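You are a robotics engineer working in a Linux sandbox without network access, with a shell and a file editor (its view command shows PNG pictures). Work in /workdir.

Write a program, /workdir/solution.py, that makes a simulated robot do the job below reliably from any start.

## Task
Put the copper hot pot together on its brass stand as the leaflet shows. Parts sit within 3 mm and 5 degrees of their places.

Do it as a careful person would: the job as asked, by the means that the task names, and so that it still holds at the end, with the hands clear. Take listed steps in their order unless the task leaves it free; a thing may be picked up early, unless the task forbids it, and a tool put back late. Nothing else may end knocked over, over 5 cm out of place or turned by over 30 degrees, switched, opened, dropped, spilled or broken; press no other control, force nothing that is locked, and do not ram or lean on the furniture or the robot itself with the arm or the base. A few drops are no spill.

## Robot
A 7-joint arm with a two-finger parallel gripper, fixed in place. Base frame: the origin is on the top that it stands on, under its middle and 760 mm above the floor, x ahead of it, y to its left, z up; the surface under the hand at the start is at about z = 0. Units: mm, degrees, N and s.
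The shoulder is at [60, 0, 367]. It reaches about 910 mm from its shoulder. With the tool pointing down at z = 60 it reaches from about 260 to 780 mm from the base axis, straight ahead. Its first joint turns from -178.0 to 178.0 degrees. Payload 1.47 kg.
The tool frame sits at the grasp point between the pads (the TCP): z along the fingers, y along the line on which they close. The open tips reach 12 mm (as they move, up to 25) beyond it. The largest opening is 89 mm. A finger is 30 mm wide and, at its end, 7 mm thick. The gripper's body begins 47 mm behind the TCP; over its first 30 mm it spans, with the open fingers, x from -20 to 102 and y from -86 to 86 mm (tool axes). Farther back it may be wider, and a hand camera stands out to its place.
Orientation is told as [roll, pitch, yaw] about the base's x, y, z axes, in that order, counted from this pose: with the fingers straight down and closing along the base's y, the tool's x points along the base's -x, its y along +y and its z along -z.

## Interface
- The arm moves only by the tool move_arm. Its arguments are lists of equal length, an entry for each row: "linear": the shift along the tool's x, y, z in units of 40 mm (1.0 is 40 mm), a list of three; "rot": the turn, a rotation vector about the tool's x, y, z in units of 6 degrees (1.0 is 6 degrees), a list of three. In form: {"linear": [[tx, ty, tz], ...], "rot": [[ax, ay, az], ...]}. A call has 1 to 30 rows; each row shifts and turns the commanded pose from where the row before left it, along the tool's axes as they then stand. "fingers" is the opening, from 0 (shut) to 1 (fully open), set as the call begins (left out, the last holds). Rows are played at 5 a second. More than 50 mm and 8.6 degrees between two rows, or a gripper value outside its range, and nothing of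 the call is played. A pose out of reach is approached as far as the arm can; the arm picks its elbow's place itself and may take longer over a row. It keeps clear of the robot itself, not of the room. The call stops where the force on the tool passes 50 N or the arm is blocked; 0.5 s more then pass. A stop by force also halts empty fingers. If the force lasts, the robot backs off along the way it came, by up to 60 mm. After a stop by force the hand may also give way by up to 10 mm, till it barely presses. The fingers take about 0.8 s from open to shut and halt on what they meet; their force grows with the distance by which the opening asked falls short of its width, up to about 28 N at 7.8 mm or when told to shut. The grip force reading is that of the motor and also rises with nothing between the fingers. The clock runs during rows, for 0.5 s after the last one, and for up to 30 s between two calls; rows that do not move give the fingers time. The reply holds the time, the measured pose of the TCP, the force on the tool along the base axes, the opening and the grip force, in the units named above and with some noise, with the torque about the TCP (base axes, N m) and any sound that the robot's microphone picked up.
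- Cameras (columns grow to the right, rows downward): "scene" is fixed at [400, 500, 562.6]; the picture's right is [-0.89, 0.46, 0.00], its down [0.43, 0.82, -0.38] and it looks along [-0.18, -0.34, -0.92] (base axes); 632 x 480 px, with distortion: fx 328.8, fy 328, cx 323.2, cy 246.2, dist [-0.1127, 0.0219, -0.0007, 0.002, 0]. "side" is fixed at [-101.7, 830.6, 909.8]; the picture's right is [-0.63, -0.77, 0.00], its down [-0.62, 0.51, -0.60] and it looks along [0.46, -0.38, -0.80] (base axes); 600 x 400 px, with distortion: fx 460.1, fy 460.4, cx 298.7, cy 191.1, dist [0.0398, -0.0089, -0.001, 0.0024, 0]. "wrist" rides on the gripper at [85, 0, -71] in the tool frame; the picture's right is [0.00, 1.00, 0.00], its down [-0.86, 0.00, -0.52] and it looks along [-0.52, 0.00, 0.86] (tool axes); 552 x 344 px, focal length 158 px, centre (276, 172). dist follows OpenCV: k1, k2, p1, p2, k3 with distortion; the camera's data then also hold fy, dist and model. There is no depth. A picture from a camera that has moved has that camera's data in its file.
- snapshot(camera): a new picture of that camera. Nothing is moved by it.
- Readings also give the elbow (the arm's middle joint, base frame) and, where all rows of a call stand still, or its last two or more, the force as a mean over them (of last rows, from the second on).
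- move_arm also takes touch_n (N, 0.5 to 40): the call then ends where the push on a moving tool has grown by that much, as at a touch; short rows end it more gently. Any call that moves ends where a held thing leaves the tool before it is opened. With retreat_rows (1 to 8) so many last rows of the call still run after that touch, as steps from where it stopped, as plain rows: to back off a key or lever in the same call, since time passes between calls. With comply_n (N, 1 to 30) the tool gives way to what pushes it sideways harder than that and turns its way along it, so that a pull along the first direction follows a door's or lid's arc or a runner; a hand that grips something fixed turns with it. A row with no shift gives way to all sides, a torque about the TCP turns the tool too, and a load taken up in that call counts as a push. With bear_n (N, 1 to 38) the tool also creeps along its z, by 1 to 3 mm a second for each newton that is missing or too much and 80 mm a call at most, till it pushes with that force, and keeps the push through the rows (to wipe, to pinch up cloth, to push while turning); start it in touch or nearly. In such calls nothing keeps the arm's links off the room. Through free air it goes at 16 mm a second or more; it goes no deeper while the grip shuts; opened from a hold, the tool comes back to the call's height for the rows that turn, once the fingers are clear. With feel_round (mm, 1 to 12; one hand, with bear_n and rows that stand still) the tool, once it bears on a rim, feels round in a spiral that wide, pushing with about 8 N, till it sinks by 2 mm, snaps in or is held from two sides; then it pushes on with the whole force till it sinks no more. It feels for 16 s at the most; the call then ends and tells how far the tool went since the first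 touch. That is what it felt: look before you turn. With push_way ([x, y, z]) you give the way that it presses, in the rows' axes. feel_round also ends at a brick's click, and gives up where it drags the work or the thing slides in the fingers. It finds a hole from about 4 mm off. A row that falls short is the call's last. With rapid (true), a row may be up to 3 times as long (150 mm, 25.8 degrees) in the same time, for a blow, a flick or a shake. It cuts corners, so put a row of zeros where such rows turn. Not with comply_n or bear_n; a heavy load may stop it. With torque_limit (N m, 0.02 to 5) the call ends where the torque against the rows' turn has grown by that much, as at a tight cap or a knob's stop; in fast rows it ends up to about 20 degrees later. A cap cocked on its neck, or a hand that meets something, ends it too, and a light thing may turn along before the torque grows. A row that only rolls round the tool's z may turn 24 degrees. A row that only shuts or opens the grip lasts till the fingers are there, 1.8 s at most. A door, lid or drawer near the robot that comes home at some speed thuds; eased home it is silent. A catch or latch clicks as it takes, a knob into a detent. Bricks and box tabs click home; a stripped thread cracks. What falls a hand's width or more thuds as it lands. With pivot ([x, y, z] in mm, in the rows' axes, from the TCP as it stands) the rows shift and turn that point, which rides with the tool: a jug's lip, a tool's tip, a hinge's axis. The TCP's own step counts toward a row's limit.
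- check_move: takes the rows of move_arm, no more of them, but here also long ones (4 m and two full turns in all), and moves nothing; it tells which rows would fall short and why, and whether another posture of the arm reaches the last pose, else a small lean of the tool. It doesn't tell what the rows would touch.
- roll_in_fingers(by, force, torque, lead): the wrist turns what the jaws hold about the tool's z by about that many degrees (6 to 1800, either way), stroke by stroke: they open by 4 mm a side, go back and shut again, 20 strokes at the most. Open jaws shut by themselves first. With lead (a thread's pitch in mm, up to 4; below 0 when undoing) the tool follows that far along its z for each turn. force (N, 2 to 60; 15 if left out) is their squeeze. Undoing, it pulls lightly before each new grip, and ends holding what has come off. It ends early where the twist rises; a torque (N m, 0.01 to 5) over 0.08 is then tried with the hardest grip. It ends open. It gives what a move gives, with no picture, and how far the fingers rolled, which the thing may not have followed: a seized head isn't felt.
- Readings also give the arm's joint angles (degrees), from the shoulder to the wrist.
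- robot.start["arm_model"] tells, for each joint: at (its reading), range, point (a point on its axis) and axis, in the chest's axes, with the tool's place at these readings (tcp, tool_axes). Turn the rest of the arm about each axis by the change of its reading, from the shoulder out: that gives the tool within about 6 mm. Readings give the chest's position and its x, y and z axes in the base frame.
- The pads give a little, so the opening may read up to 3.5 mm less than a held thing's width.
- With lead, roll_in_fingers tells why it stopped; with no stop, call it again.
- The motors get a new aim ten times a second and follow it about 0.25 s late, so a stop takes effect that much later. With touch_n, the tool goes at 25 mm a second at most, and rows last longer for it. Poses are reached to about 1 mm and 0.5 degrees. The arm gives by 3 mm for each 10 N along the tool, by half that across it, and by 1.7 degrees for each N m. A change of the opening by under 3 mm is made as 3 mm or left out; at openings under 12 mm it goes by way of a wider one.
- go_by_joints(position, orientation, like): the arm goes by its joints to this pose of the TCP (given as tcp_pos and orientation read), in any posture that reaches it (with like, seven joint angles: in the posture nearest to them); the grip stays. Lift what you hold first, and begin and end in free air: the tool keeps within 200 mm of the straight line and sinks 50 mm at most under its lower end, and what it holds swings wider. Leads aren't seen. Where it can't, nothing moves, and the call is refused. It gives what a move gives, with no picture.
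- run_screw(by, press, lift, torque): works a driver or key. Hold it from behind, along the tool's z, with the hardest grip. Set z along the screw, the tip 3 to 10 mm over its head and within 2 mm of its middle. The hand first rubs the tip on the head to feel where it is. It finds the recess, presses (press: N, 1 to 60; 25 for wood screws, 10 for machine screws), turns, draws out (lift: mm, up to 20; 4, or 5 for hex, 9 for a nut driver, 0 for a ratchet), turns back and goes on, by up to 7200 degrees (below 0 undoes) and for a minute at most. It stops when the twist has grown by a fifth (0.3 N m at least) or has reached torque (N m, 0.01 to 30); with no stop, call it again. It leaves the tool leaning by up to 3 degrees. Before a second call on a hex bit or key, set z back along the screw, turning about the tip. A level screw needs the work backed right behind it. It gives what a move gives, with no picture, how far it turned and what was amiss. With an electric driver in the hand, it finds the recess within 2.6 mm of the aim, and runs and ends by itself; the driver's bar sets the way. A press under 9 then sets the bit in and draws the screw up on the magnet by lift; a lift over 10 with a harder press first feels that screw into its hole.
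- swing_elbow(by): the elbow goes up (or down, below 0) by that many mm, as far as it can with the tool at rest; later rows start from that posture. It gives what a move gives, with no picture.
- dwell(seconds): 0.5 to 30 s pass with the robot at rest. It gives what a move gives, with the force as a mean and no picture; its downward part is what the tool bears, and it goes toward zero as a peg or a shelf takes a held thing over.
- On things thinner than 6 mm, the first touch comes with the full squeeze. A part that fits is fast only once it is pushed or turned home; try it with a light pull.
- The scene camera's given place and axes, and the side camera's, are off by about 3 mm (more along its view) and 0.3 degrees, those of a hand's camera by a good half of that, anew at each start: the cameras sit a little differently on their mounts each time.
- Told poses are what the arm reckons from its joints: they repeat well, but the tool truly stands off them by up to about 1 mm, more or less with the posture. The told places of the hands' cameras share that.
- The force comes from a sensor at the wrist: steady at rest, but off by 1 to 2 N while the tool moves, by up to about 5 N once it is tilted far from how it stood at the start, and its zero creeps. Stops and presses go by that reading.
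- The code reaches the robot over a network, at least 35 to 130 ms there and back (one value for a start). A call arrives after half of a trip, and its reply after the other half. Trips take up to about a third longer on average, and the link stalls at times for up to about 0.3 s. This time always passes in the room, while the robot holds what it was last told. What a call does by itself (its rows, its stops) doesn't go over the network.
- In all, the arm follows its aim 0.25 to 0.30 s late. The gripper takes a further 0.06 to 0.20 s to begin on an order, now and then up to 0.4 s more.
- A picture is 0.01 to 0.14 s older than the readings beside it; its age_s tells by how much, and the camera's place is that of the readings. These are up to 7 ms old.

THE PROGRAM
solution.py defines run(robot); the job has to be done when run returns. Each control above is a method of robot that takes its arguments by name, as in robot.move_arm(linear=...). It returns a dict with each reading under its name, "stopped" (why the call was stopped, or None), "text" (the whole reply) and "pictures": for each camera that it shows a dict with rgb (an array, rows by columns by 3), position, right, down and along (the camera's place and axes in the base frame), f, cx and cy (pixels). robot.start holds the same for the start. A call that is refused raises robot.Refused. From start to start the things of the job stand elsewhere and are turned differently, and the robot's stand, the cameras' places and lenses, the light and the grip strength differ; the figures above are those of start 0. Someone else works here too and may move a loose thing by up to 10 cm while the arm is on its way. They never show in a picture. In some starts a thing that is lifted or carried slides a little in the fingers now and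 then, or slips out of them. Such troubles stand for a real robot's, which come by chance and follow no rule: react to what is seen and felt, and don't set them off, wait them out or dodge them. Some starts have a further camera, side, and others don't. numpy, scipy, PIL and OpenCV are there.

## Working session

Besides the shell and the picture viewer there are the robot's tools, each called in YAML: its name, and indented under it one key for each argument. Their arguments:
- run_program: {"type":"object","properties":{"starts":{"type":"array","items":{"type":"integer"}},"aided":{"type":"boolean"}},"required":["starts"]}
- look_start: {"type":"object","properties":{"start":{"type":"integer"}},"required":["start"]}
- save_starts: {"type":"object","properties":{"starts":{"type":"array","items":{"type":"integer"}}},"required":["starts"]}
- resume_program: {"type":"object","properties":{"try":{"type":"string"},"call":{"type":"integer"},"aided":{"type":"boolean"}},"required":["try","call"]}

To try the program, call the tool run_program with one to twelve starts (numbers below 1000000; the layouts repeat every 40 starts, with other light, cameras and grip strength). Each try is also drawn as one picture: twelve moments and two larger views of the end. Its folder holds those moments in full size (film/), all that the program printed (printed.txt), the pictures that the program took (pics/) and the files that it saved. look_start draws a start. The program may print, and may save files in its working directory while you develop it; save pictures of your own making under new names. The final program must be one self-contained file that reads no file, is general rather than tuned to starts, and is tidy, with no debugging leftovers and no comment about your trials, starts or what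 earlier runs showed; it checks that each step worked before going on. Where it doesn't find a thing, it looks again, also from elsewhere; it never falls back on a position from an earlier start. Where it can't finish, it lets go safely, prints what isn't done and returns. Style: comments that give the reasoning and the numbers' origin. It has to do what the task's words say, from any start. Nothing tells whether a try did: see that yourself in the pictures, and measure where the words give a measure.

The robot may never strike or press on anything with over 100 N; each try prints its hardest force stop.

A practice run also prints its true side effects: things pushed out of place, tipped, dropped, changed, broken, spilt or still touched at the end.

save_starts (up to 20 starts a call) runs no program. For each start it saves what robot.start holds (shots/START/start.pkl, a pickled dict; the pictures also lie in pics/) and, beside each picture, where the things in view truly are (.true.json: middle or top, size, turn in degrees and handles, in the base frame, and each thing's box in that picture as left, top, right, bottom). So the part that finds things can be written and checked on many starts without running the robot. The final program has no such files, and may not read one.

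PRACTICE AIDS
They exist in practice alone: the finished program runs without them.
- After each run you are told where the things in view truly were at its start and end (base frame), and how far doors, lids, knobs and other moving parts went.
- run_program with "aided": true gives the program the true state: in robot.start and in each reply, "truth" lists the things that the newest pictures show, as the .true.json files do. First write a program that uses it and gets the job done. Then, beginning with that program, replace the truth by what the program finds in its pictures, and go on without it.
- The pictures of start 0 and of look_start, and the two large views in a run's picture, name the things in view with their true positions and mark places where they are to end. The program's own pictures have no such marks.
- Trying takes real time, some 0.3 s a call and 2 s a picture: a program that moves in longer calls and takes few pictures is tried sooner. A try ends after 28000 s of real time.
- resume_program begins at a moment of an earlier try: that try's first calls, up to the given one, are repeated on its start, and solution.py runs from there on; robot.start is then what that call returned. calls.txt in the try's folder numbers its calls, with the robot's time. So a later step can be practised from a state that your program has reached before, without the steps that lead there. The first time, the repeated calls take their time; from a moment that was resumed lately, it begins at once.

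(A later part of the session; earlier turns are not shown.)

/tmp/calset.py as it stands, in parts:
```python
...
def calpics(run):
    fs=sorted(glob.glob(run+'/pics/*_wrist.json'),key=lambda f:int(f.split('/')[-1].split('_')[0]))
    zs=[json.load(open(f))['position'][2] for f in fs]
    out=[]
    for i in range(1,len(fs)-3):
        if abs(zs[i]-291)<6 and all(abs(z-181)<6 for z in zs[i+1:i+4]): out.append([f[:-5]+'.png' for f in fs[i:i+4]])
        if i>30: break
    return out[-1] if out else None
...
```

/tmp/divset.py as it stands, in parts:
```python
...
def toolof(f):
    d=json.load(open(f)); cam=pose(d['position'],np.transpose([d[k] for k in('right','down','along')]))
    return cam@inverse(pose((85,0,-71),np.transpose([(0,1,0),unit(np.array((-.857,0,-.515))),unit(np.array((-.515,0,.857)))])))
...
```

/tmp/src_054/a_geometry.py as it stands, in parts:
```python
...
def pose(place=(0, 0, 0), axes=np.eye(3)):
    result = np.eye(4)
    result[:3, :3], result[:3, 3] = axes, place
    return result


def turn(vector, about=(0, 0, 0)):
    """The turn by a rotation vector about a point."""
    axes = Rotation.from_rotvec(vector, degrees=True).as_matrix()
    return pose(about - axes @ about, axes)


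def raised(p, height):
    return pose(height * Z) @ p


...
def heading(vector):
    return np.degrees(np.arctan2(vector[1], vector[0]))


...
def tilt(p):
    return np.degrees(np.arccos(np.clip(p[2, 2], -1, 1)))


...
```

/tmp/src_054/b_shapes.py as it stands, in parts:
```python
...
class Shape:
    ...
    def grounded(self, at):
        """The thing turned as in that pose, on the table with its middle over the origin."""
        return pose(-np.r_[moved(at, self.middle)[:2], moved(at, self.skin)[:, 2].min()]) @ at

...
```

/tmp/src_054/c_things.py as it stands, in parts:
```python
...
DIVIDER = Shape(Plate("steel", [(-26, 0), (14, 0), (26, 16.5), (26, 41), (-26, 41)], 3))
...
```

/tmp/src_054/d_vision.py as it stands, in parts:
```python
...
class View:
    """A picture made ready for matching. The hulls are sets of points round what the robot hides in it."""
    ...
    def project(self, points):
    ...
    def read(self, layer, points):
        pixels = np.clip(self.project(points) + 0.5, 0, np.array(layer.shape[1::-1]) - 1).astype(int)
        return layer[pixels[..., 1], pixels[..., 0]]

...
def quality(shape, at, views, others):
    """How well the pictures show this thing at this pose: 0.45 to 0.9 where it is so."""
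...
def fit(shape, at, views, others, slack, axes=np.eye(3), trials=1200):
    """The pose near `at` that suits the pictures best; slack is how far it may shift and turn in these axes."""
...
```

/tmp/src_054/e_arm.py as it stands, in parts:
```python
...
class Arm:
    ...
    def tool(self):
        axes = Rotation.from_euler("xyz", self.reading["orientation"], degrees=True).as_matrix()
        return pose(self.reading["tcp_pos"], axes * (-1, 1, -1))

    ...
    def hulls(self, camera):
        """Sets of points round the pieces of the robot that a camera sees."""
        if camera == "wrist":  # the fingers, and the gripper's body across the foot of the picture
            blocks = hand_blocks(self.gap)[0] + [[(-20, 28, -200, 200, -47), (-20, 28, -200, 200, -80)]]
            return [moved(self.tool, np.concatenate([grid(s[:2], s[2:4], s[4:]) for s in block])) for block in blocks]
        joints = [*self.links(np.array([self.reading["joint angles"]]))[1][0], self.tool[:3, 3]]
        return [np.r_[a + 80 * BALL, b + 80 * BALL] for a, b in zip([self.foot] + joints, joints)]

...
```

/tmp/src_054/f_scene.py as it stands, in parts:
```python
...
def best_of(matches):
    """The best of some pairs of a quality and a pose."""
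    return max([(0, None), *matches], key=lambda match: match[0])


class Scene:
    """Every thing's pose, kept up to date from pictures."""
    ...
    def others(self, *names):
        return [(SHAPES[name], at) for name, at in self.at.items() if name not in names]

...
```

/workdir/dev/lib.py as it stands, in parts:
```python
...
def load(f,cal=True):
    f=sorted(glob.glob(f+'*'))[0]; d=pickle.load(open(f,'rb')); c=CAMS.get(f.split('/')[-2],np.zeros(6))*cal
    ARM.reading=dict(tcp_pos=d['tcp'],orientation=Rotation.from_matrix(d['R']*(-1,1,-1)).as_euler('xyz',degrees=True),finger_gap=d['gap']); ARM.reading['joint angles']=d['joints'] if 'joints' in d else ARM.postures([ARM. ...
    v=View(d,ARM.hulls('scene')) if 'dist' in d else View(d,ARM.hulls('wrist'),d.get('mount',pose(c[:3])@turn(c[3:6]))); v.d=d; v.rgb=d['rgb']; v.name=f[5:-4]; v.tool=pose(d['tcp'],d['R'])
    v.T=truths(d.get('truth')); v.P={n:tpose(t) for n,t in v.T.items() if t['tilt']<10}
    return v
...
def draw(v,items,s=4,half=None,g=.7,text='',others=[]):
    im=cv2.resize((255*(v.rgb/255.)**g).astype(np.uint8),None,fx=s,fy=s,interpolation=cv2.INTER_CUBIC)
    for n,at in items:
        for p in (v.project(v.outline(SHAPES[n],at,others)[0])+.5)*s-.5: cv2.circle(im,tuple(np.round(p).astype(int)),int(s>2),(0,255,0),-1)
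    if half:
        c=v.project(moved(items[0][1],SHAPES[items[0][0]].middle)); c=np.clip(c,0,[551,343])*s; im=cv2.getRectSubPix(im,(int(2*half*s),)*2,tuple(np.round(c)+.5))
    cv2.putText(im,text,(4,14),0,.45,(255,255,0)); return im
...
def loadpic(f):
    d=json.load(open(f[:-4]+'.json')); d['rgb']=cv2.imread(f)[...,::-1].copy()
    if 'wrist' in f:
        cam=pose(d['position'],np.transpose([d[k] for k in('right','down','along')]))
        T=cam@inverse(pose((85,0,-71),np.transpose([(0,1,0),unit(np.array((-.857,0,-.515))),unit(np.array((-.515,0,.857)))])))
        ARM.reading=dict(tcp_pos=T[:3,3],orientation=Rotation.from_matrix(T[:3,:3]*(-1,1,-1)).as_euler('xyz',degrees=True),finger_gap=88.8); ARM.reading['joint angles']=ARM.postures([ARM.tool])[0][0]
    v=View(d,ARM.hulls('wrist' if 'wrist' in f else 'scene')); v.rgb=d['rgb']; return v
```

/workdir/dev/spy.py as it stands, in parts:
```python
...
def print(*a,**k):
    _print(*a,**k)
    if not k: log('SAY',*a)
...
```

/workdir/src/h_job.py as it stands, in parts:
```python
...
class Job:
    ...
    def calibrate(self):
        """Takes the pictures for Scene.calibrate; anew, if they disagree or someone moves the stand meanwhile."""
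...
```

run_program:
  starts: [388,389,390,391,392,393,394,395,396,397,398,399]

```text
start 388: the program ran to its end; ended at 517 s after 230 calls; force stops 0; side effects: none; picture: runs/054_start388/film.png
truly, at the start (base frame, mm): steel fuel cup middle [772.0, -57.0, 15.0], turned 21.0 degrees; black flame ring middle [400.0, -88.0, 10.0], turned -99.0 degrees; copper chimney pot middle [671.0, -177.0, 56.0], turned -118.0 degrees; steel divider middle [532.0, 224.0, 27.0], turned -50.0 degrees; steel divider middle [495.0, 193.0, 27.0], turned 130.0 degrees; copper ring lid middle [301.0, 104.0, 19.0], turned 131.0 degrees; brass flue middle [325.0, 289.0, 33.0], turned -85.0 degrees; damper cap middle [404.0, 428.0, 15.0], turned 33.0 degrees; brass burner stand middle [530.0, 41.0, 29.0], turned 130.0 degrees; divider rack middle [514.0, 208.0, 9.0], turned 130.0 degrees; leaflet middle [366.0, -303.0, 133.0], turned 133.0 degrees
truly, at the end (base frame, mm): steel fuel cup middle [531.0, 41.0, 23.0], turned -44.0 degrees; black flame ring middle [531.0, 40.0, 40.0], turned -90.0 degrees; copper chimney pot middle [530.0, 40.0, 106.0], turned -51.0 degrees; steel divider middle [499.0, 79.0, 83.0], turned 128.0 degrees; steel divider middle [562.0, 1.0, 83.0], turned -52.0 degrees; copper ring lid middle [530.0, 40.0, 123.0], turned 129.0 degrees; brass flue middle [530.0, 40.0, 183.0], turned -122.0 degrees; damper cap middle [531.0, 40.0, 223.0], turned -3.0 degrees; brass burner stand middle [530.0, 41.0, 29.0], turned 130.0 degrees; divider rack middle [513.0, 207.0, 9.0], turned 129.0 degrees
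The pot has slid by 1 mm in the fingers.
The hot pot is put together.

start 389: the program ran to its end; ended at 702 s after 325 calls; force stops 0; side effects: none; picture: runs/054_start389/film.png
truly, at the start (base frame, mm): steel fuel cup middle [235.0, -439.0, 15.0], turned 131.0 degrees; black flame ring middle [555.0, -419.0, 10.0], turned -166.0 degrees; copper chimney pot middle [441.0, -635.0, 56.0], turned 87.0 degrees; steel divider middle [540.0, -207.0, 27.0], turned -115.0 degrees; steel divider middle [496.0, -187.0, 27.0], turned 65.0 degrees; copper ring lid middle [320.0, -116.0, 19.0], turned 90.0 degrees; brass flue middle [534.0, 16.0, 33.0], turned -73.0 degrees; damper cap middle [536.0, -100.0, 15.0], turned -92.0 degrees; divider rack middle [518.0, -197.0, 9.0], turned 65.0 degrees; brass burner stand middle [404.0, -346.0, 29.0], turned 85.0 degrees
truly, at the end (base frame, mm): steel fuel cup middle [405.0, -346.0, 23.0], turned 158.0 degrees; black flame ring middle [405.0, -346.0, 40.0], turned -171.0 degrees; copper chimney pot middle [405.0, -345.0, 106.0], turned 85.0 degrees; steel divider middle [409.0, -294.0, 83.0], turned 86.0 degrees; steel divider middle [401.0, -394.0, 83.0], turned -95.0 degrees; copper ring lid middle [405.0, -345.0, 123.0], turned 85.0 degrees; brass flue middle [405.0, -345.0, 183.0], turned -123.0 degrees; damper cap middle [405.0, -344.0, 223.0], turned -126.0 degrees; brass burner stand middle [404.0, -346.0, 29.0], turned 85.0 degrees; divider rack middle [518.0, -197.0, 9.0], turned 65.0 degrees; leaflet middle [52.0, -444.0, 133.0], turned 80.0 degrees
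The cup has slid by 7 mm in the fingers.
Setback with the cup: the cup has swung too far in the fingers.
The cup has slid by 4 mm in the fingers.
The pot has slid by 6 mm in the fingers.
The flue has slid by 1 mm in the fingers.
The hot pot is put together.

start 390: the program ran to its end; ended at 789 s after 350 calls; force stops 0; side effects: none; picture: runs/054_start390/film.png
truly, at the start (base frame, mm): steel fuel cup middle [544.0, -542.0, 15.0], turned 109.0 degrees; black flame ring middle [541.0, -671.0, 10.0], turned -100.0 degrees; copper chimney pot middle [386.0, -543.0, 56.0], turned 92.0 degrees; steel divider middle [617.0, -233.0, 27.0], turned -98.0 degrees; steel divider middle [569.0, -226.0, 27.0], turned 82.0 degrees; copper ring lid middle [388.0, -140.0, 19.0], turned 19.0 degrees; brass flue middle [615.0, -120.0, 33.0], turned -175.0 degrees; damper cap middle [596.0, 32.0, 15.0], turned -8.0 degrees
truly, at the end (base frame, mm): steel fuel cup middle [455.0, -346.0, 23.0], turned 92.0 degrees; black flame ring middle [455.0, -347.0, 40.0], turned -165.0 degrees; copper chimney pot middle [454.0, -347.0, 106.0], turned 85.0 degrees; steel divider middle [459.0, -297.0, 83.0], turned 85.0 degrees; steel divider middle [450.0, -397.0, 83.0], turned -95.0 degrees; copper ring lid middle [454.0, -348.0, 123.0], turned 85.0 degrees; brass flue middle [455.0, -347.0, 183.0], turned 165.0 degrees; damper cap middle [456.0, -347.0, 223.0], turned -43.0 degrees; brass burner stand middle [454.0, -346.0, 29.0], turned 85.0 degrees; divider rack middle [593.0, -230.0, 9.0], turned 82.0 degrees; leaflet middle [101.0, -440.0, 133.0], turned 92.0 degrees
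The cup has slid by 4 mm in the fingers.
Setback with the ring: the hand can't get at the ring.
The ring has slid by 2 mm in the fingers.
The hot pot is put together.

start 391: the program ran to its end; ended at 482 s after 211 calls; force stops 0; side effects: none; picture: runs/054_start391/film.png
truly, at the start (base frame, mm): steel fuel cup middle [492.0, 31.0, 15.0], turned 10.0 degrees; black flame ring middle [633.0, 275.0, 10.0], turned -75.0 degrees; copper chimney pot middle [666.0, -22.0, 56.0], turned 122.0 degrees; steel divider middle [559.0, 375.0, 27.0], turned -47.0 degrees; steel divider middle [524.0, 342.0, 27.0], turned 133.0 degrees; copper ring lid middle [264.0, 310.0, 19.0], turned -45.0 degrees; brass flue middle [328.0, 429.0, 33.0], turned 22.0 degrees; damper cap middle [403.0, 517.0, 15.0], turned -131.0 degrees; brass burner stand middle [530.0, 183.0, 29.0], turned 130.0 degrees; divider rack middle [541.0, 359.0, 9.0], turned 133.0 degrees; leaflet middle [422.0, -124.0, 133.0], turned 134.0 degrees
truly, at the end (base frame, mm): steel fuel cup middle [530.0, 183.0, 23.0], turned 36.0 degrees; black flame ring middle [530.0, 184.0, 40.0], turned -81.0 degrees; copper chimney pot middle [530.0, 183.0, 106.0], turned 130.0 degrees; steel divider middle [498.0, 223.0, 83.0], turned 130.0 degrees; steel divider middle [562.0, 145.0, 83.0], turned -50.0 degrees; copper ring lid middle [531.0, 184.0, 123.0], turned -50.0 degrees; brass flue middle [531.0, 183.0, 183.0], turned -13.0 degrees; damper cap middle [531.0, 183.0, 223.0], turned -166.0 degrees; brass burner stand middle [530.0, 183.0, 29.0], turned 130.0 degrees; divider rack middle [540.0, 358.0, 9.0], turned 133.0 degrees; leaflet middle [422.0, -124.0, 133.0],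 turned 134.0 degrees
The cup has slid by 2 mm in the fingers.
The hot pot is put together.

start 392: the program ran to its end; ended at 492 s after 208 calls; force stops 0; side effects: none; picture: runs/054_start392/film.png
truly, at the start (base frame, mm): steel fuel cup middle [714.0, -182.0, 15.0], turned 41.0 degrees; black flame ring middle [511.0, 205.0, 10.0], turned -14.0 degrees; copper chimney pot middle [553.0, -141.0, 56.0], turned 137.0 degrees; steel divider middle [397.0, 234.0, 27.0], turned -50.0 degrees; steel divider middle [360.0, 204.0, 27.0], turned 130.0 degrees; copper ring lid middle [227.0, 110.0, 19.0], turned -63.0 degrees; brass flue middle [322.0, 376.0, 33.0], turned -36.0 degrees; damper cap middle [274.0, 271.0, 15.0], turned -138.0 degrees; brass burner stand middle [460.0, 41.0, 29.0], turned 130.0 degrees; divider rack middle [378.0, 219.0, 9.0], turned 130.0 degrees
truly, at the end (base frame, mm): steel fuel cup middle [460.0, 41.0, 23.0], turned 66.0 degrees; black flame ring middle [460.0, 41.0, 40.0], turned -35.0 degrees; copper chimney pot middle [460.0, 41.0, 106.0], turned 130.0 degrees; steel divider middle [429.0, 79.0, 83.0], turned 130.0 degrees; steel divider middle [493.0, 2.0, 83.0], turned -50.0 degrees; copper ring lid middle [461.0, 42.0, 123.0], turned -50.0 degrees; brass flue middle [461.0, 41.0, 183.0], turned -86.0 degrees; damper cap middle [462.0, 42.0, 223.0], turned -173.0 degrees; brass burner stand middle [460.0, 41.0, 29.0], turned 130.0 degrees; divider rack middle [379.0, 219.0, 9.0], turned 129.0 degrees
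The ring has slid by 2 mm in the fingers.
The hot pot is put together.

start 393: the program ran to its end; ended at 502 s after 211 calls; force stops 0; side effects: none; picture: runs/054_start393/film.png
truly, at the start (base frame, mm): steel fuel cup middle [654.0, -38.0, 15.0], turned -47.0 degrees; black flame ring middle [716.0, 56.0, 10.0], turned -113.0 degrees; copper chimney pot middle [766.0, -177.0, 56.0], turned -83.0 degrees; steel divider middle [555.0, 271.0, 27.0], turned -52.0 degrees; steel divider middle [517.0, 241.0, 27.0], turned 128.0 degrees; copper ring lid middle [285.0, 215.0, 19.0], turned -164.0 degrees; brass flue middle [446.0, 378.0, 33.0], turned -133.0 degrees; damper cap middle [361.0, 363.0, 15.0], turned -95.0 degrees; divider rack middle [536.0, 256.0, 9.0], turned 128.0 degrees; brass burner stand middle [530.0, 41.0, 29.0], turned 130.0 degrees
truly, at the end (base frame, mm): steel fuel cup middle [531.0, 41.0, 23.0], turned -36.0 degrees; black flame ring middle [532.0, 41.0, 40.0], turned -104.0 degrees; copper chimney pot middle [531.0, 42.0, 106.0], turned -50.0 degrees; steel divider middle [498.0, 80.0, 83.0], turned 130.0 degrees; steel divider middle [563.0, 3.0, 83.0], turned -50.0 degrees; copper ring lid middle [531.0, 41.0, 123.0], turned 130.0 degrees; brass flue middle [530.0, 42.0, 183.0], turned -169.0 degrees; damper cap middle [529.0, 42.0, 223.0], turned -130.0 degrees; brass burner stand middle [530.0, 41.0, 29.0], turned 130.0 degrees; divider rack middle [534.0, 256.0, 9.0], turned 128.0 degrees
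The cap has slid by 3 mm in the fingers.
The hot pot is put together.

start 394: the program ran to its end; ended at 544 s after 239 calls; force stops 0; side effects: none; picture: runs/054_start394/film.png
truly, at the start (base frame, mm): steel fuel cup middle [754.0, -41.0, 15.0], turned 118.0 degrees; black flame ring middle [843.0, -125.0, 10.0], turned -166.0 degrees; copper chimney pot middle [686.0, -219.0, 56.0], turned 30.0 degrees; steel divider middle [568.0, 253.0, 27.0], turned -51.0 degrees; steel divider middle [530.0, 223.0, 27.0], turned 129.0 degrees; copper ring lid middle [308.0, 189.0, 19.0], turned 93.0 degrees; brass flue middle [474.0, 342.0, 33.0], turned -145.0 degrees; damper cap middle [392.0, 360.0, 15.0], turned -47.0 degrees; brass burner stand middle [530.0, 41.0, 29.0], turned 130.0 degrees; divider rack middle [549.0, 238.0, 9.0], turned 129.0 degrees; leaflet middle [338.0, -329.0, 133.0], turned 121.0 degrees
truly, at the end (base frame, mm): steel fuel cup middle [530.0, 41.0, 23.0], turned 114.0 degrees; black flame ring middle [529.0, 41.0, 40.0], turned -130.0 degrees; copper chimney pot middle [531.0, 40.0, 106.0], turned 129.0 degrees; steel divider middle [563.0, 1.0, 83.0], turned -51.0 degrees; steel divider middle [499.0, 79.0, 83.0], turned 129.0 degrees; copper ring lid middle [532.0, 40.0, 123.0], turned 130.0 degrees; brass flue middle [531.0, 41.0, 183.0], turned -176.0 degrees; damper cap middle [532.0, 41.0, 223.0], turned -82.0 degrees; brass burner stand middle [530.0, 41.0, 29.0], turned 130.0 degrees; divider rack middle [549.0, 238.0, 9.0], turned 129.0 degrees
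The pot has moved by 140 mm.
The pot has slid by 3 mm in the fingers.
Setback with the lid: the held thing left the tool.
The lid has slid by 6 mm in the fingers.
The flue has slid by 2 mm in the fingers.
The hot pot is put together.

start 395: the program ran to its end; ended at 500 s after 210 calls; force stops 0; side effects: none; picture: runs/054_start395/film.png
truly, at the start (base frame, mm): steel fuel cup middle [714.0, 27.0, 15.0], turned -167.0 degrees; black flame ring middle [644.0, -63.0, 10.0], turned -47.0 degrees; copper chimney pot middle [711.0, -241.0, 56.0], turned -55.0 degrees; steel divider middle [529.0, 251.0, 27.0], turned -66.0 degrees; steel divider middle [486.0, 231.0, 27.0], turned 114.0 degrees; copper ring lid middle [233.0, 104.0, 19.0], turned 28.0 degrees; brass flue middle [406.0, 339.0, 33.0], turned -143.0 degrees; damper cap middle [614.0, 193.0, 15.0], turned -82.0 degrees; brass burner stand middle [530.0, 41.0, 29.0], turned 130.0 degrees; divider rack middle [507.0, 241.0, 9.0], turned 114.0 degrees
truly, at the end (base frame, mm): steel fuel cup middle [531.0, 42.0, 23.0], turned -157.0 degrees; black flame ring middle [531.0, 42.0, 40.0], turned -7.0 degrees; copper chimney pot middle [530.0, 42.0, 106.0], turned -50.0 degrees; steel divider middle [498.0, 81.0, 83.0], turned 130.0 degrees; steel divider middle [562.0, 4.0, 83.0], turned -51.0 degrees; copper ring lid middle [531.0, 41.0, 123.0], turned -51.0 degrees; brass flue middle [530.0, 42.0, 183.0], turned -179.0 degrees; damper cap middle [530.0, 42.0, 223.0], turned -117.0 degrees; brass burner stand middle [530.0, 41.0, 29.0], turned 130.0 degrees; divider rack middle [506.0, 240.0, 9.0], turned 114.0 degrees
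The lid has slid by 1 mm in the fingers.
The hot pot is put together.

start 396: the program ran to its end; ended at 2206 s after 852 calls; force stops 0; side effects: none; picture: runs/054_start396/film.png
truly, at the start (base frame, mm): steel fuel cup middle [761.0, 162.0, 15.0], turned -158.0 degrees; black flame ring middle [876.0, 44.0, 10.0], turned 138.0 degrees; copper chimney pot middle [740.0, -87.0, 56.0], turned 148.0 degrees; steel divider middle [612.0, 336.0, 27.0], turned -33.0 degrees; steel divider middle [586.0, 296.0, 27.0], turned 147.0 degrees; copper ring lid middle [371.0, 198.0, 19.0], turned 125.0 degrees; brass flue middle [495.0, 276.0, 33.0], turned 38.0 degrees; damper cap middle [419.0, 443.0, 15.0], turned -140.0 degrees; brass burner stand middle [601.0, 112.0, 29.0], turned 130.0 degrees; leaflet middle [421.0, -228.0, 133.0], turned 146.0 degrees
truly, at the end (base frame, mm): steel fuel cup middle [601.0, 113.0, 23.0], turned -154.0 degrees; black flame ring middle [601.0, 112.0, 40.0], turned -164.0 degrees; copper chimney pot middle [600.0, 113.0, 106.0], turned 132.0 degrees; steel divider middle [632.0, 76.0, 96.0], turned -48.0 degrees; steel divider middle [585.0, 295.0, 27.0], turned 147.0 degrees; copper ring lid middle [371.0, 198.0, 19.0], turned 125.0 degrees; brass flue middle [495.0, 276.0, 33.0], turned 38.0 degrees; damper cap middle [419.0, 443.0, 15.0], turned -140.0 degrees; brass burner stand middle [600.0, 113.0, 29.0], turned 130.0 degrees; divider rack middle [598.0, 315.0, 9.0], turned 147.0 degrees; leaflet middle [421.0, -228.0, 133.0], turned 146.0 degrees
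Setback with the cup: the held thing left the tool.
Setback with the first divider: the held thing left the tool.
Stopped: the first divider isn't in its place after 20 tries. Not done: first divider, second divider, lid, flue, cap.

start 397: the program ran to its end; ended at 674 s after 277 calls; force stops 0; side effects: none; picture: runs/054_start397/film.png
truly, at the start (base frame, mm): steel fuel cup middle [758.0, 137.0, 15.0], turned -124.0 degrees; black flame ring middle [886.0, 25.0, 10.0], turned -90.0 degrees; copper chimney pot middle [776.0, -109.0, 56.0], turned 147.0 degrees; steel divider middle [598.0, 290.0, 27.0], turned -77.0 degrees; steel divider middle [552.0, 279.0, 27.0], turned 103.0 degrees; copper ring lid middle [366.0, 167.0, 19.0], turned 154.0 degrees; brass flue middle [349.0, 396.0, 33.0], turned -101.0 degrees; damper cap middle [466.0, 368.0, 15.0], turned 150.0 degrees; leaflet middle [446.0, -260.0, 133.0], turned 118.0 degrees
truly, at the end (base frame, mm): steel fuel cup middle [601.0, 111.0, 23.0], turned -144.0 degrees; black flame ring middle [601.0, 111.0, 40.0], turned -81.0 degrees; copper chimney pot middle [602.0, 111.0, 106.0], turned 130.0 degrees; steel divider middle [570.0, 149.0, 83.0], turned 130.0 degrees; steel divider middle [635.0, 72.0, 83.0], turned -50.0 degrees; copper ring lid middle [602.0, 111.0, 123.0], turned 130.0 degrees; brass flue middle [602.0, 111.0, 183.0], turned -152.0 degrees; damper cap middle [603.0, 112.0, 223.0], turned 115.0 degrees; brass burner stand middle [601.0, 112.0, 29.0], turned 130.0 degrees; divider rack middle [574.0, 285.0, 9.0], turned 103.0 degrees
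The cup has slid by 1 mm in the fingers.
Setback with the ring: the hand can't get at the ring.
The hot pot is put together.

start 398: the program ran to its end; ended at 500 s after 206 calls; force stops 0; side effects: none; picture: runs/054_start398/film.png
truly, at the start (base frame, mm): steel fuel cup middle [351.0, 326.0, 15.0], turned 11.0 degrees; black flame ring middle [533.0, 597.0, 10.0], turned -97.0 degrees; copper chimney pot middle [618.0, 436.0, 56.0], turned -78.0 degrees; steel divider middle [245.0, 681.0, 27.0], turned -14.0 degrees; steel divider middle [233.0, 634.0, 27.0], turned 166.0 degrees; copper ring lid middle [50.0, 474.0, 19.0], turned -148.0 degrees; brass flue middle [215.0, 395.0, 33.0], turned 25.0 degrees; damper cap middle [98.0, 671.0, 15.0], turned -76.0 degrees; brass burner stand middle [346.0, 504.0, 29.0], turned 175.0 degrees; divider rack middle [239.0, 658.0, 9.0], turned 166.0 degrees
truly, at the end (base frame, mm): steel fuel cup middle [346.0, 505.0, 23.0], turned 20.0 degrees; black flame ring middle [346.0, 505.0, 40.0], turned -87.0 degrees; copper chimney pot middle [346.0, 504.0, 106.0], turned -5.0 degrees; steel divider middle [396.0, 500.0, 83.0], turned -5.0 degrees; steel divider middle [297.0, 509.0, 83.0], turned 175.0 degrees; copper ring lid middle [347.0, 504.0, 123.0], turned 175.0 degrees; brass flue middle [347.0, 505.0, 183.0], turned -11.0 degrees; damper cap middle [348.0, 505.0, 223.0], turned -111.0 degrees; brass burner stand middle [346.0, 504.0, 29.0], turned 175.0 degrees; divider rack middle [238.0, 656.0, 9.0], turned 166.0 degrees
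The cup has slid by 2 mm in the fingers.
The pot has slid by 2 mm in the fingers.
The hot pot is put together.

start 399: the program ran to its end; ended at 508 s after 210 calls; force stops 0; side effects: none; picture: runs/054_start399/film.png
truly, at the start (base frame, mm): steel fuel cup middle [429.0, -513.0, 15.0], turned -40.0 degrees; black flame ring middle [386.0, -665.0, 10.0], turned 12.0 degrees; copper chimney pot middle [238.0, -511.0, 56.0], turned 88.0 degrees; steel divider middle [457.0, -129.0, 27.0], turned -98.0 degrees; steel divider middle [409.0, -123.0, 27.0], turned 82.0 degrees; copper ring lid middle [253.0, -41.0, 19.0], turned 153.0 degrees; brass flue middle [449.0, -295.0, 33.0], turned -124.0 degrees; damper cap middle [429.0, 55.0, 15.0], turned -150.0 degrees; leaflet middle [-107.0, -382.0, 133.0], turned 98.0 degrees; brass burner stand middle [304.0, -296.0, 29.0], turned 85.0 degrees
truly, at the end (base frame, mm): steel fuel cup middle [305.0, -296.0, 23.0], turned -30.0 degrees; black flame ring middle [305.0, -297.0, 40.0], turned 23.0 degrees; copper chimney pot middle [304.0, -296.0, 106.0], turned 85.0 degrees; steel divider middle [309.0, -247.0, 83.0], turned 85.0 degrees; steel divider middle [300.0, -347.0, 83.0], turned -95.0 degrees; copper ring lid middle [306.0, -297.0, 123.0], turned 85.0 degrees; brass flue middle [305.0, -297.0, 183.0], turned -176.0 degrees; damper cap middle [305.0, -296.0, 223.0], turned 145.0 degrees; brass burner stand middle [304.0, -296.0, 29.0], turned 85.0 degrees; divider rack middle [433.0, -126.0, 9.0], turned 82.0 degrees
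The hot pot is put together.
```

```bash
cd /workdir; cat > /tmp/t.py <<'EOF'
exec(open('/tmp/divset.py').read().split("OFF=np")[0])
run='runs/054_start396'
fs=sorted(glob.glob(run+'/pics/*_wrist.json'),key=lambda f:int(f.split('/')[-1].split('_')[0]))
for f in fs[30:95]:
    T=toolof(f); print(f.split('/')[-1][:-11],T[:3,3].round(),round(heading(T[:,0])),round(180-tilt(T)),end=' | ')
EOF
python /tmp/t.py
```

```text
119 [873.  44.  95.] 73 45 | 122 [873.  44.  96.] -100 45 | 127 [870.  45.  30.] -15 45 | 129 [871.  45.  32.] -15 45 | 143 [591. -41.  91.] 55 0 | 146 [591. -40.  90.] -115 0 | 150 [594. -41.  26.] -30 0 | 152 [594. -41.  26.] -30 1 | 154 [602. 111. 100.] 10 0 | 162 [603. 110. 106.] 96 0 | 165 [603. 111. 105.] -73 0 | 168 [742. -89. 161.] 98 0 | 170 [742. -88. 161.] -72 0 | 175 [741. -88.  82.] 13 1 | 177 [741. -88.  82.] 13 1 | 179 [603. 112. 169.] -5 0 | 186 [603. 111. 218.] 97 0 | 188 [603. 112. 218.] -73 0 | 192 [613. 335. 119.] 52 0 | 194 [614. 336. 118.] -118 0 | 198 [613. 335.  53.] -33 0 | 200 [613. 335.  53.] -33 0 | 207 [665. 191. 223.] 153 0 | 211 [665. 191. 224.] -117 0 | 214 [665. 191. 224.] 63 0 | 216 [664. 191. 223.] -28 0 | 220 [662. 223. 194.] 155 0 | 223 [661. 223. 194.] -115 0 | 225 [662. 223. 194.] 65 0 | 227 [662. 224. 194.] -25 0 | 231 [662. 223. 194.] 155 1 | 235 [662. 222. 193.] -114 0 | 237 [662. 222. 194.] 65 1 | 239 [662. 223. 194.] -25 1 | 243 [602. 112. 216.] 97 0 | 245 [603. 111. 216.] -73 1 | 251 [662. 223. 154.] 155 1 | 255 [662. 223. 154.] -115 0 | 257 [662. 223. 152.] 65 0 | 259 [662. 223. 153.] -25 0 | 270 [654. 230.  31.] -41 40 | 284 [636. -70. 124.] 128 1 | 288 [636. -71. 125.] -142 0 | 290 [636. -69. 125.] -52 0 | 293 [636. -71. 124.] 38 0 | 297 [636. -70. 124.] 128 0 | 301 [636. -70. 124.] -142 0 | 303 [636. -70. 124.]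 38 0 | 305 [635. -70. 123.] -52 0 | 309 [635. -70. 124.] 128 0 | 313 [635. -71. 124.] -142 0 | 316 [635. -71. 124.] 38 0 | 318 [636. -70. 124.] -52 1 | 323 [636. -70.  95.] 128 0 | 327 [636. -70.  95.] -142 0 | 329 [636. -70.  96.] 38 0 | 331 [636. -70.  95.] -52 1 | 341 [622. -67.  28.] -11 55 | 357 [546. -40. 130.] 130 0 | 361 [546. -40. 130.] -140 0 | 363 [546. -41. 129.] 40 0 | 365 [546. -41. 129.] -50 0 | 368 [547. -40. 130.] 130 0 | 371 [547. -40. 130.] -139 0 | 373 [547. -40. 129.] 40 0 | 
```

View /workdir/runs/054_start396/film.png

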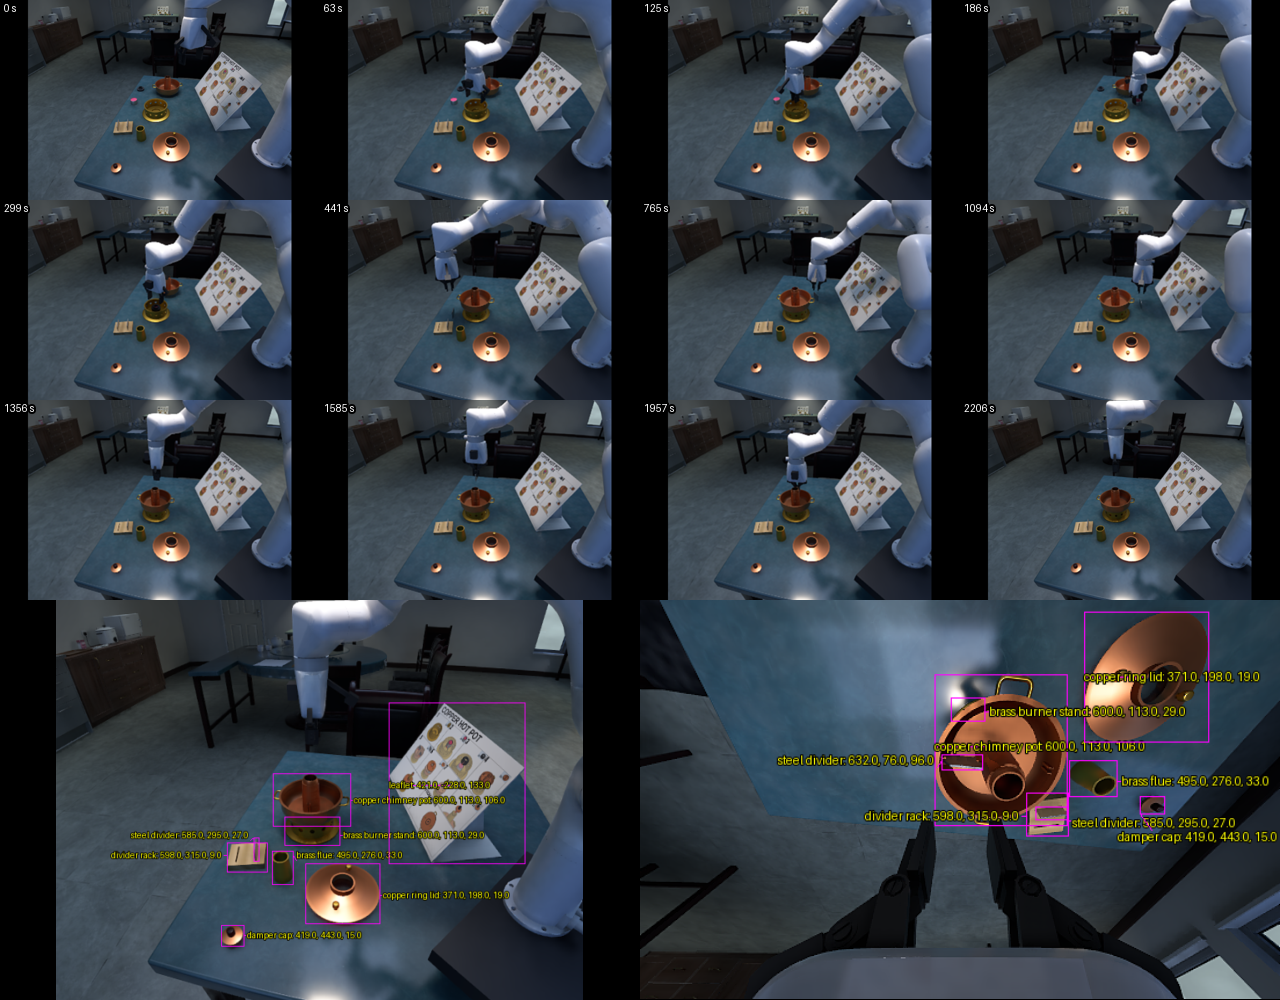

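```bash
cd /workdir; cat > /tmp/t.py <<'EOF'
exec(open('/tmp/divset.py').read().split("OFF=np")[0])
run='runs/054_start396'
fs=sorted(glob.glob(run+'/pics/*_wrist.json'),key=lambda f:int(f.split('/')[-1].split('_')[0]))
for f in fs[95:150]:
    T=toolof(f); print(f.split('/')[-1][:-11],T[:3,3].round(),round(heading(T[:,0])),round(180-tilt(T)),end=' | ')
EOF
python /tmp/t.py
```

```text
375 [546. -40. 130.] -49 0 | 379 [547. -40. 130.] 130 1 | 383 [547. -40. 130.] -140 1 | 385 [547. -40. 130.] 40 0 | 387 [547. -40. 130.] -49 0 | 391 [548. -40. 107.] 130 0 | 396 [547. -40. 106.] -139 0 | 398 [547. -40. 106.] 40 0 | 400 [546. -40. 107.] -50 0 | 410 [534. -37.  30.] -15 50 | 426 [561. -40. 124.] 130 1 | 430 [561. -41. 124.] -140 1 | 432 [561. -41. 124.] 41 0 | 434 [561. -40. 124.] -50 0 | 438 [561. -40. 124.] 130 1 | 442 [562. -40. 124.] -139 0 | 444 [562. -40. 124.] 40 0 | 446 [562. -40. 124.] -49 0 | 449 [562. -40. 124.] 130 1 | 454 [561. -40. 123.] -139 0 | 456 [561. -40. 123.] 40 0 | 458 [562. -40. 124.] -49 0 | 461 [561. -40. 112.] -115 0 | 463 [561. -40. 112.] 54 1 | 468 [561. -41.  46.] 154 1 | 470 [560. -41.  46.] 154 0 | 473 [637.  74. 237.] -50 1 | 483 [636.  73. 216.] -135 0 | 485 [635.  73. 216.] 35 1 | 488 [636.  74. 215.] -134 0 | 490 [635.  74. 216.] 36 0 | 494 [636.  75. 124.] -50 0 | 496 [635.  75. 124.] -50 0 | 498 [633.  75. 237.] -49 1 | 506 [636.  73. 215.] 35 0 | 509 [637.  73. 216.] -134 0 | 512 [634.  75. 216.] 35 0 | 514 [634.  75. 216.] -134 1 | 518 [635.  75. 125.] -49 1 | 520 [635.  75. 125.] -49 0 | 522 [635.  75. 238.] -49 0 | 530 [636.  73. 216.] -134 1 | 532 [635.  73. 215.] 36 0 | 535 [633.  75. 215.] 36 0 | 538 [634.  75. 217.] -135 0 | 542 [634.  75. 125.] -50 7 | 544 [633.  75. 125.] -50 7 | 546 [634.  76. 238.] -50 1 | 564 [635.  74. 215.]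 35 0 | 566 [634.  74. 215.] -135 0 | 570 [634.  74. 216.] 37 0 | 572 [635.  75. 215.] -133 1 | 576 [634.  75. 124.] -50 0 | 578 [634.  75. 124.] -50 0 | 580 [634.  75. 237.] -49 1 | 
```

```bash
cd /workdir; cat > /tmp/t.py <<'EOF'
exec(open('/tmp/divset.py').read().split("OFF=np")[0])
run='runs/054_start396'
rows=[((251,255,257,259),(662,223,2)),((323,327,329,331),(636,-70,15)),((391,396,398,400),(547,-40,20)),((426,430,461,463),(561,-40,20)),((483,485,488,490),(634,75,95))]
out=[]
for ks,p in rows:
    r=[]
    for k in ks:
        v=loadpic(f'{run}/pics/{k}_wrist.png'); c=v.project(np.array(p,float)); im=cv2.getRectSubPix(v.rgb,(72,56),tuple(c)); im=cv2.resize((255*(im/255.)**.55).astype(np.uint8),None,fx=4,fy=4,interpolation=cv2.INTER_CUBIC); cv2.putText(im,str(k),(4,14),0,.5,(255,255,0)); r.append(im)
    out.append(np.hstack(r))
cv2.imwrite('/tmp/k.png',np.vstack(out)[...,::-1])
EOF
python /tmp/t.py
```

```text
(no output)
```

View /tmp/k.png

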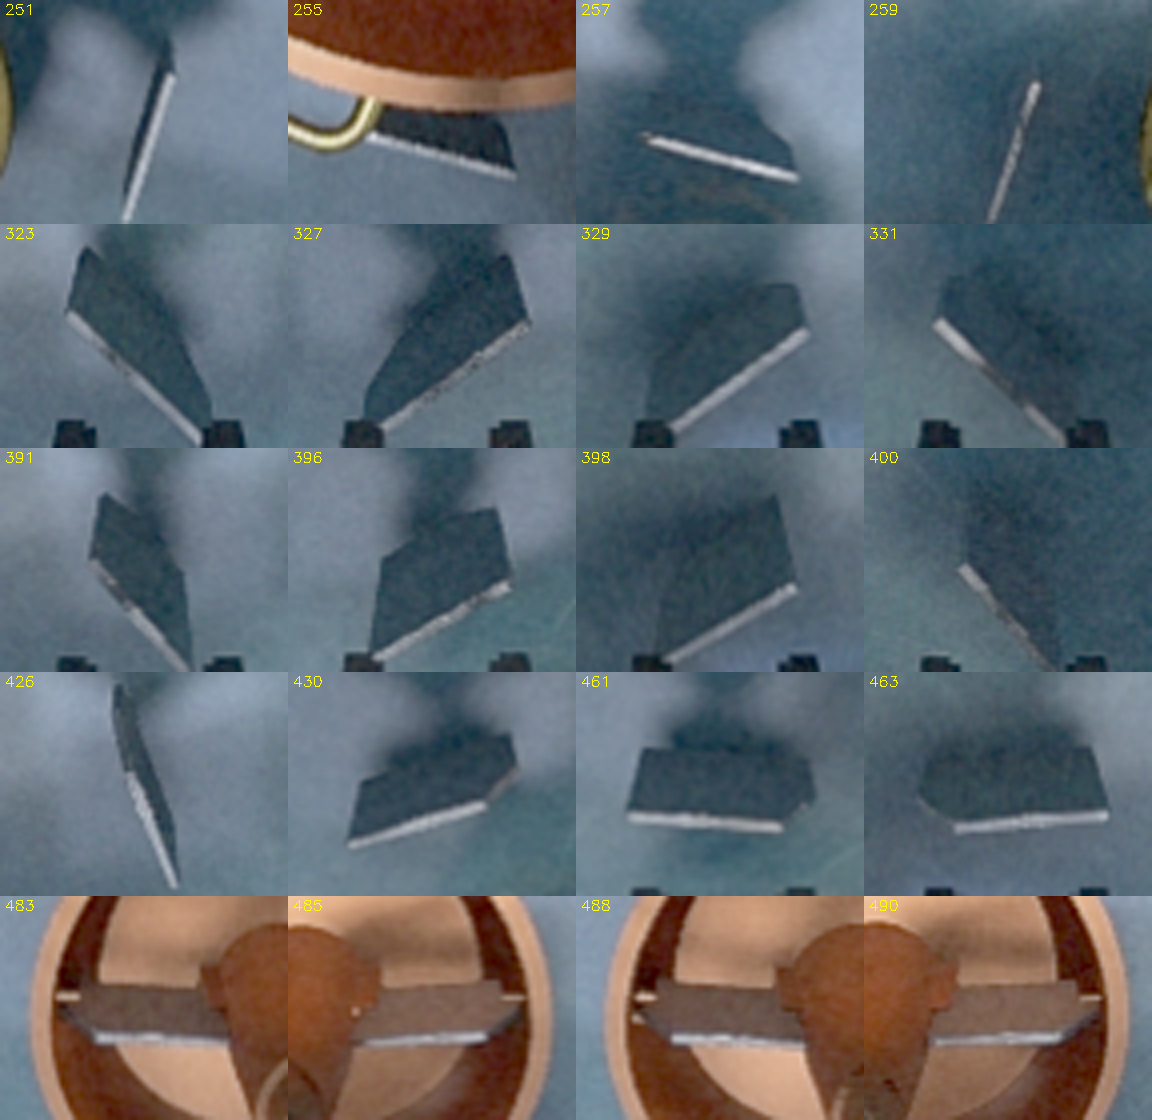

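```bash
cd /workdir; cat > /tmp/twin.py <<'EOF'
exec(open('/tmp/divset.py').read().split("OFF=np")[0])
print(DIVIDER.middle)
def twins(at): return [at@turn(180*a,DIVIDER.middle) for a in (0*X,X,Y,Z)]
run='runs/054_start396'
vs=[loadpic(f) for f in calpics(run)]; s=Scene(ARM); s.at['stand']=pose(ARM.tool[:3,3]*(1,1,0)); s.calibrate(vs); s.at['pot']=raised(s.at['stand'],50)@turn(130*Z)
def ld(k,gap=19):
    f=f'{run}/pics/{k}_wrist.json'; v=loadpic(f[:-5]+'.png'); ARM.reading['finger_gap']=gap; d=json.load(open(f)); d['rgb']=v.rgb; w=View(d,ARM.hulls('wrist'),s.mount); w.rgb=v.rgb; return w
o=s.others(); ims=[]
for ks,p,rests in [((251,255,257,259),(662,223,0),(90*Y,-90*Y)),((323,327,329,331),(636,-70,0),(0*Y,180*Y)),((391,396,398,400),(547,-40,0),(90*Y,-90*Y)),((461,463),(561,-40,0),(0*Y,180*Y)),((488,490),(633,75,75),(0*Y,180*Y))]:
    V=[ld(k) for k in ks]
    G=sorted([pose(p)@turn(a*Z)@DIVIDER.grounded(turn(r)) for r in rests for a in range(0,360,6)],key=lambda g:-quality(DIVIDER,g,V,o))[:3]
    q,at=best_of([(quality(DIVIDER,f,V,o),f) for f in [fit(DIVIDER,g,V,o,(4,4,1,0,0,8)) for g in G]])
    print(ks,tilt(at))
    for t in twins(at):
        t=fit(DIVIDER,t,V,o,(12,12,1,0,0,8)); print('   ',np.array([quality(DIVIDER,u,V,o) for u in twins(t)]))
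    ims.append(np.hstack([draw(v,[('first divider',at)],s=4,half=32,others=o)[...,::-1] for v in (V*2)[:4]]))
cv2.imwrite('/tmp/k.png',np.vstack(ims))
EOF
time python /tmp/twin.py
```

```text
[ 0.   0.  20.5]
(251, 255, 257, 259) 89.99999999999999
    [0.35 0.35 0.35 0.33]
    [0.35 0.34 0.33 0.36]
    [0.35 0.33 0.34 0.34]
    [0.33 0.35 0.34 0.34]
(323, 327, 329, 331) 1.2074182697257333e-06
    [0.56 0.45 0.46 0.47]
    [0.45 0.56 0.47 0.46]
    [0.46 0.47 0.56 0.45]
    [0.48 0.46 0.46 0.56]
(391, 396, 398, 400) 89.99999999999999
    [0.56 0.49 0.46 0.46]
    [0.49 0.55 0.46 0.46]
    [0.46 0.46 0.56 0.49]
    [0.46 0.46 0.49 0.55]
(461, 463) 180.0
    [0.57 0.45 0.45 0.38]
    [0.45 0.56 0.37 0.44]
    [0.46 0.38 0.57 0.46]
    [0.38 0.45 0.46 0.56]
(488, 490) 179.99999914622634
    [0.47 0.44 0.45 0.31]
    [0.48 0.48 0.33 0.46]
    [0.46 0.32 0.48 0.46]
    [0.36 0.48 0.5  0.53]
real	0m14.335s
user	0m14.160s
sys	0m0.150s
```

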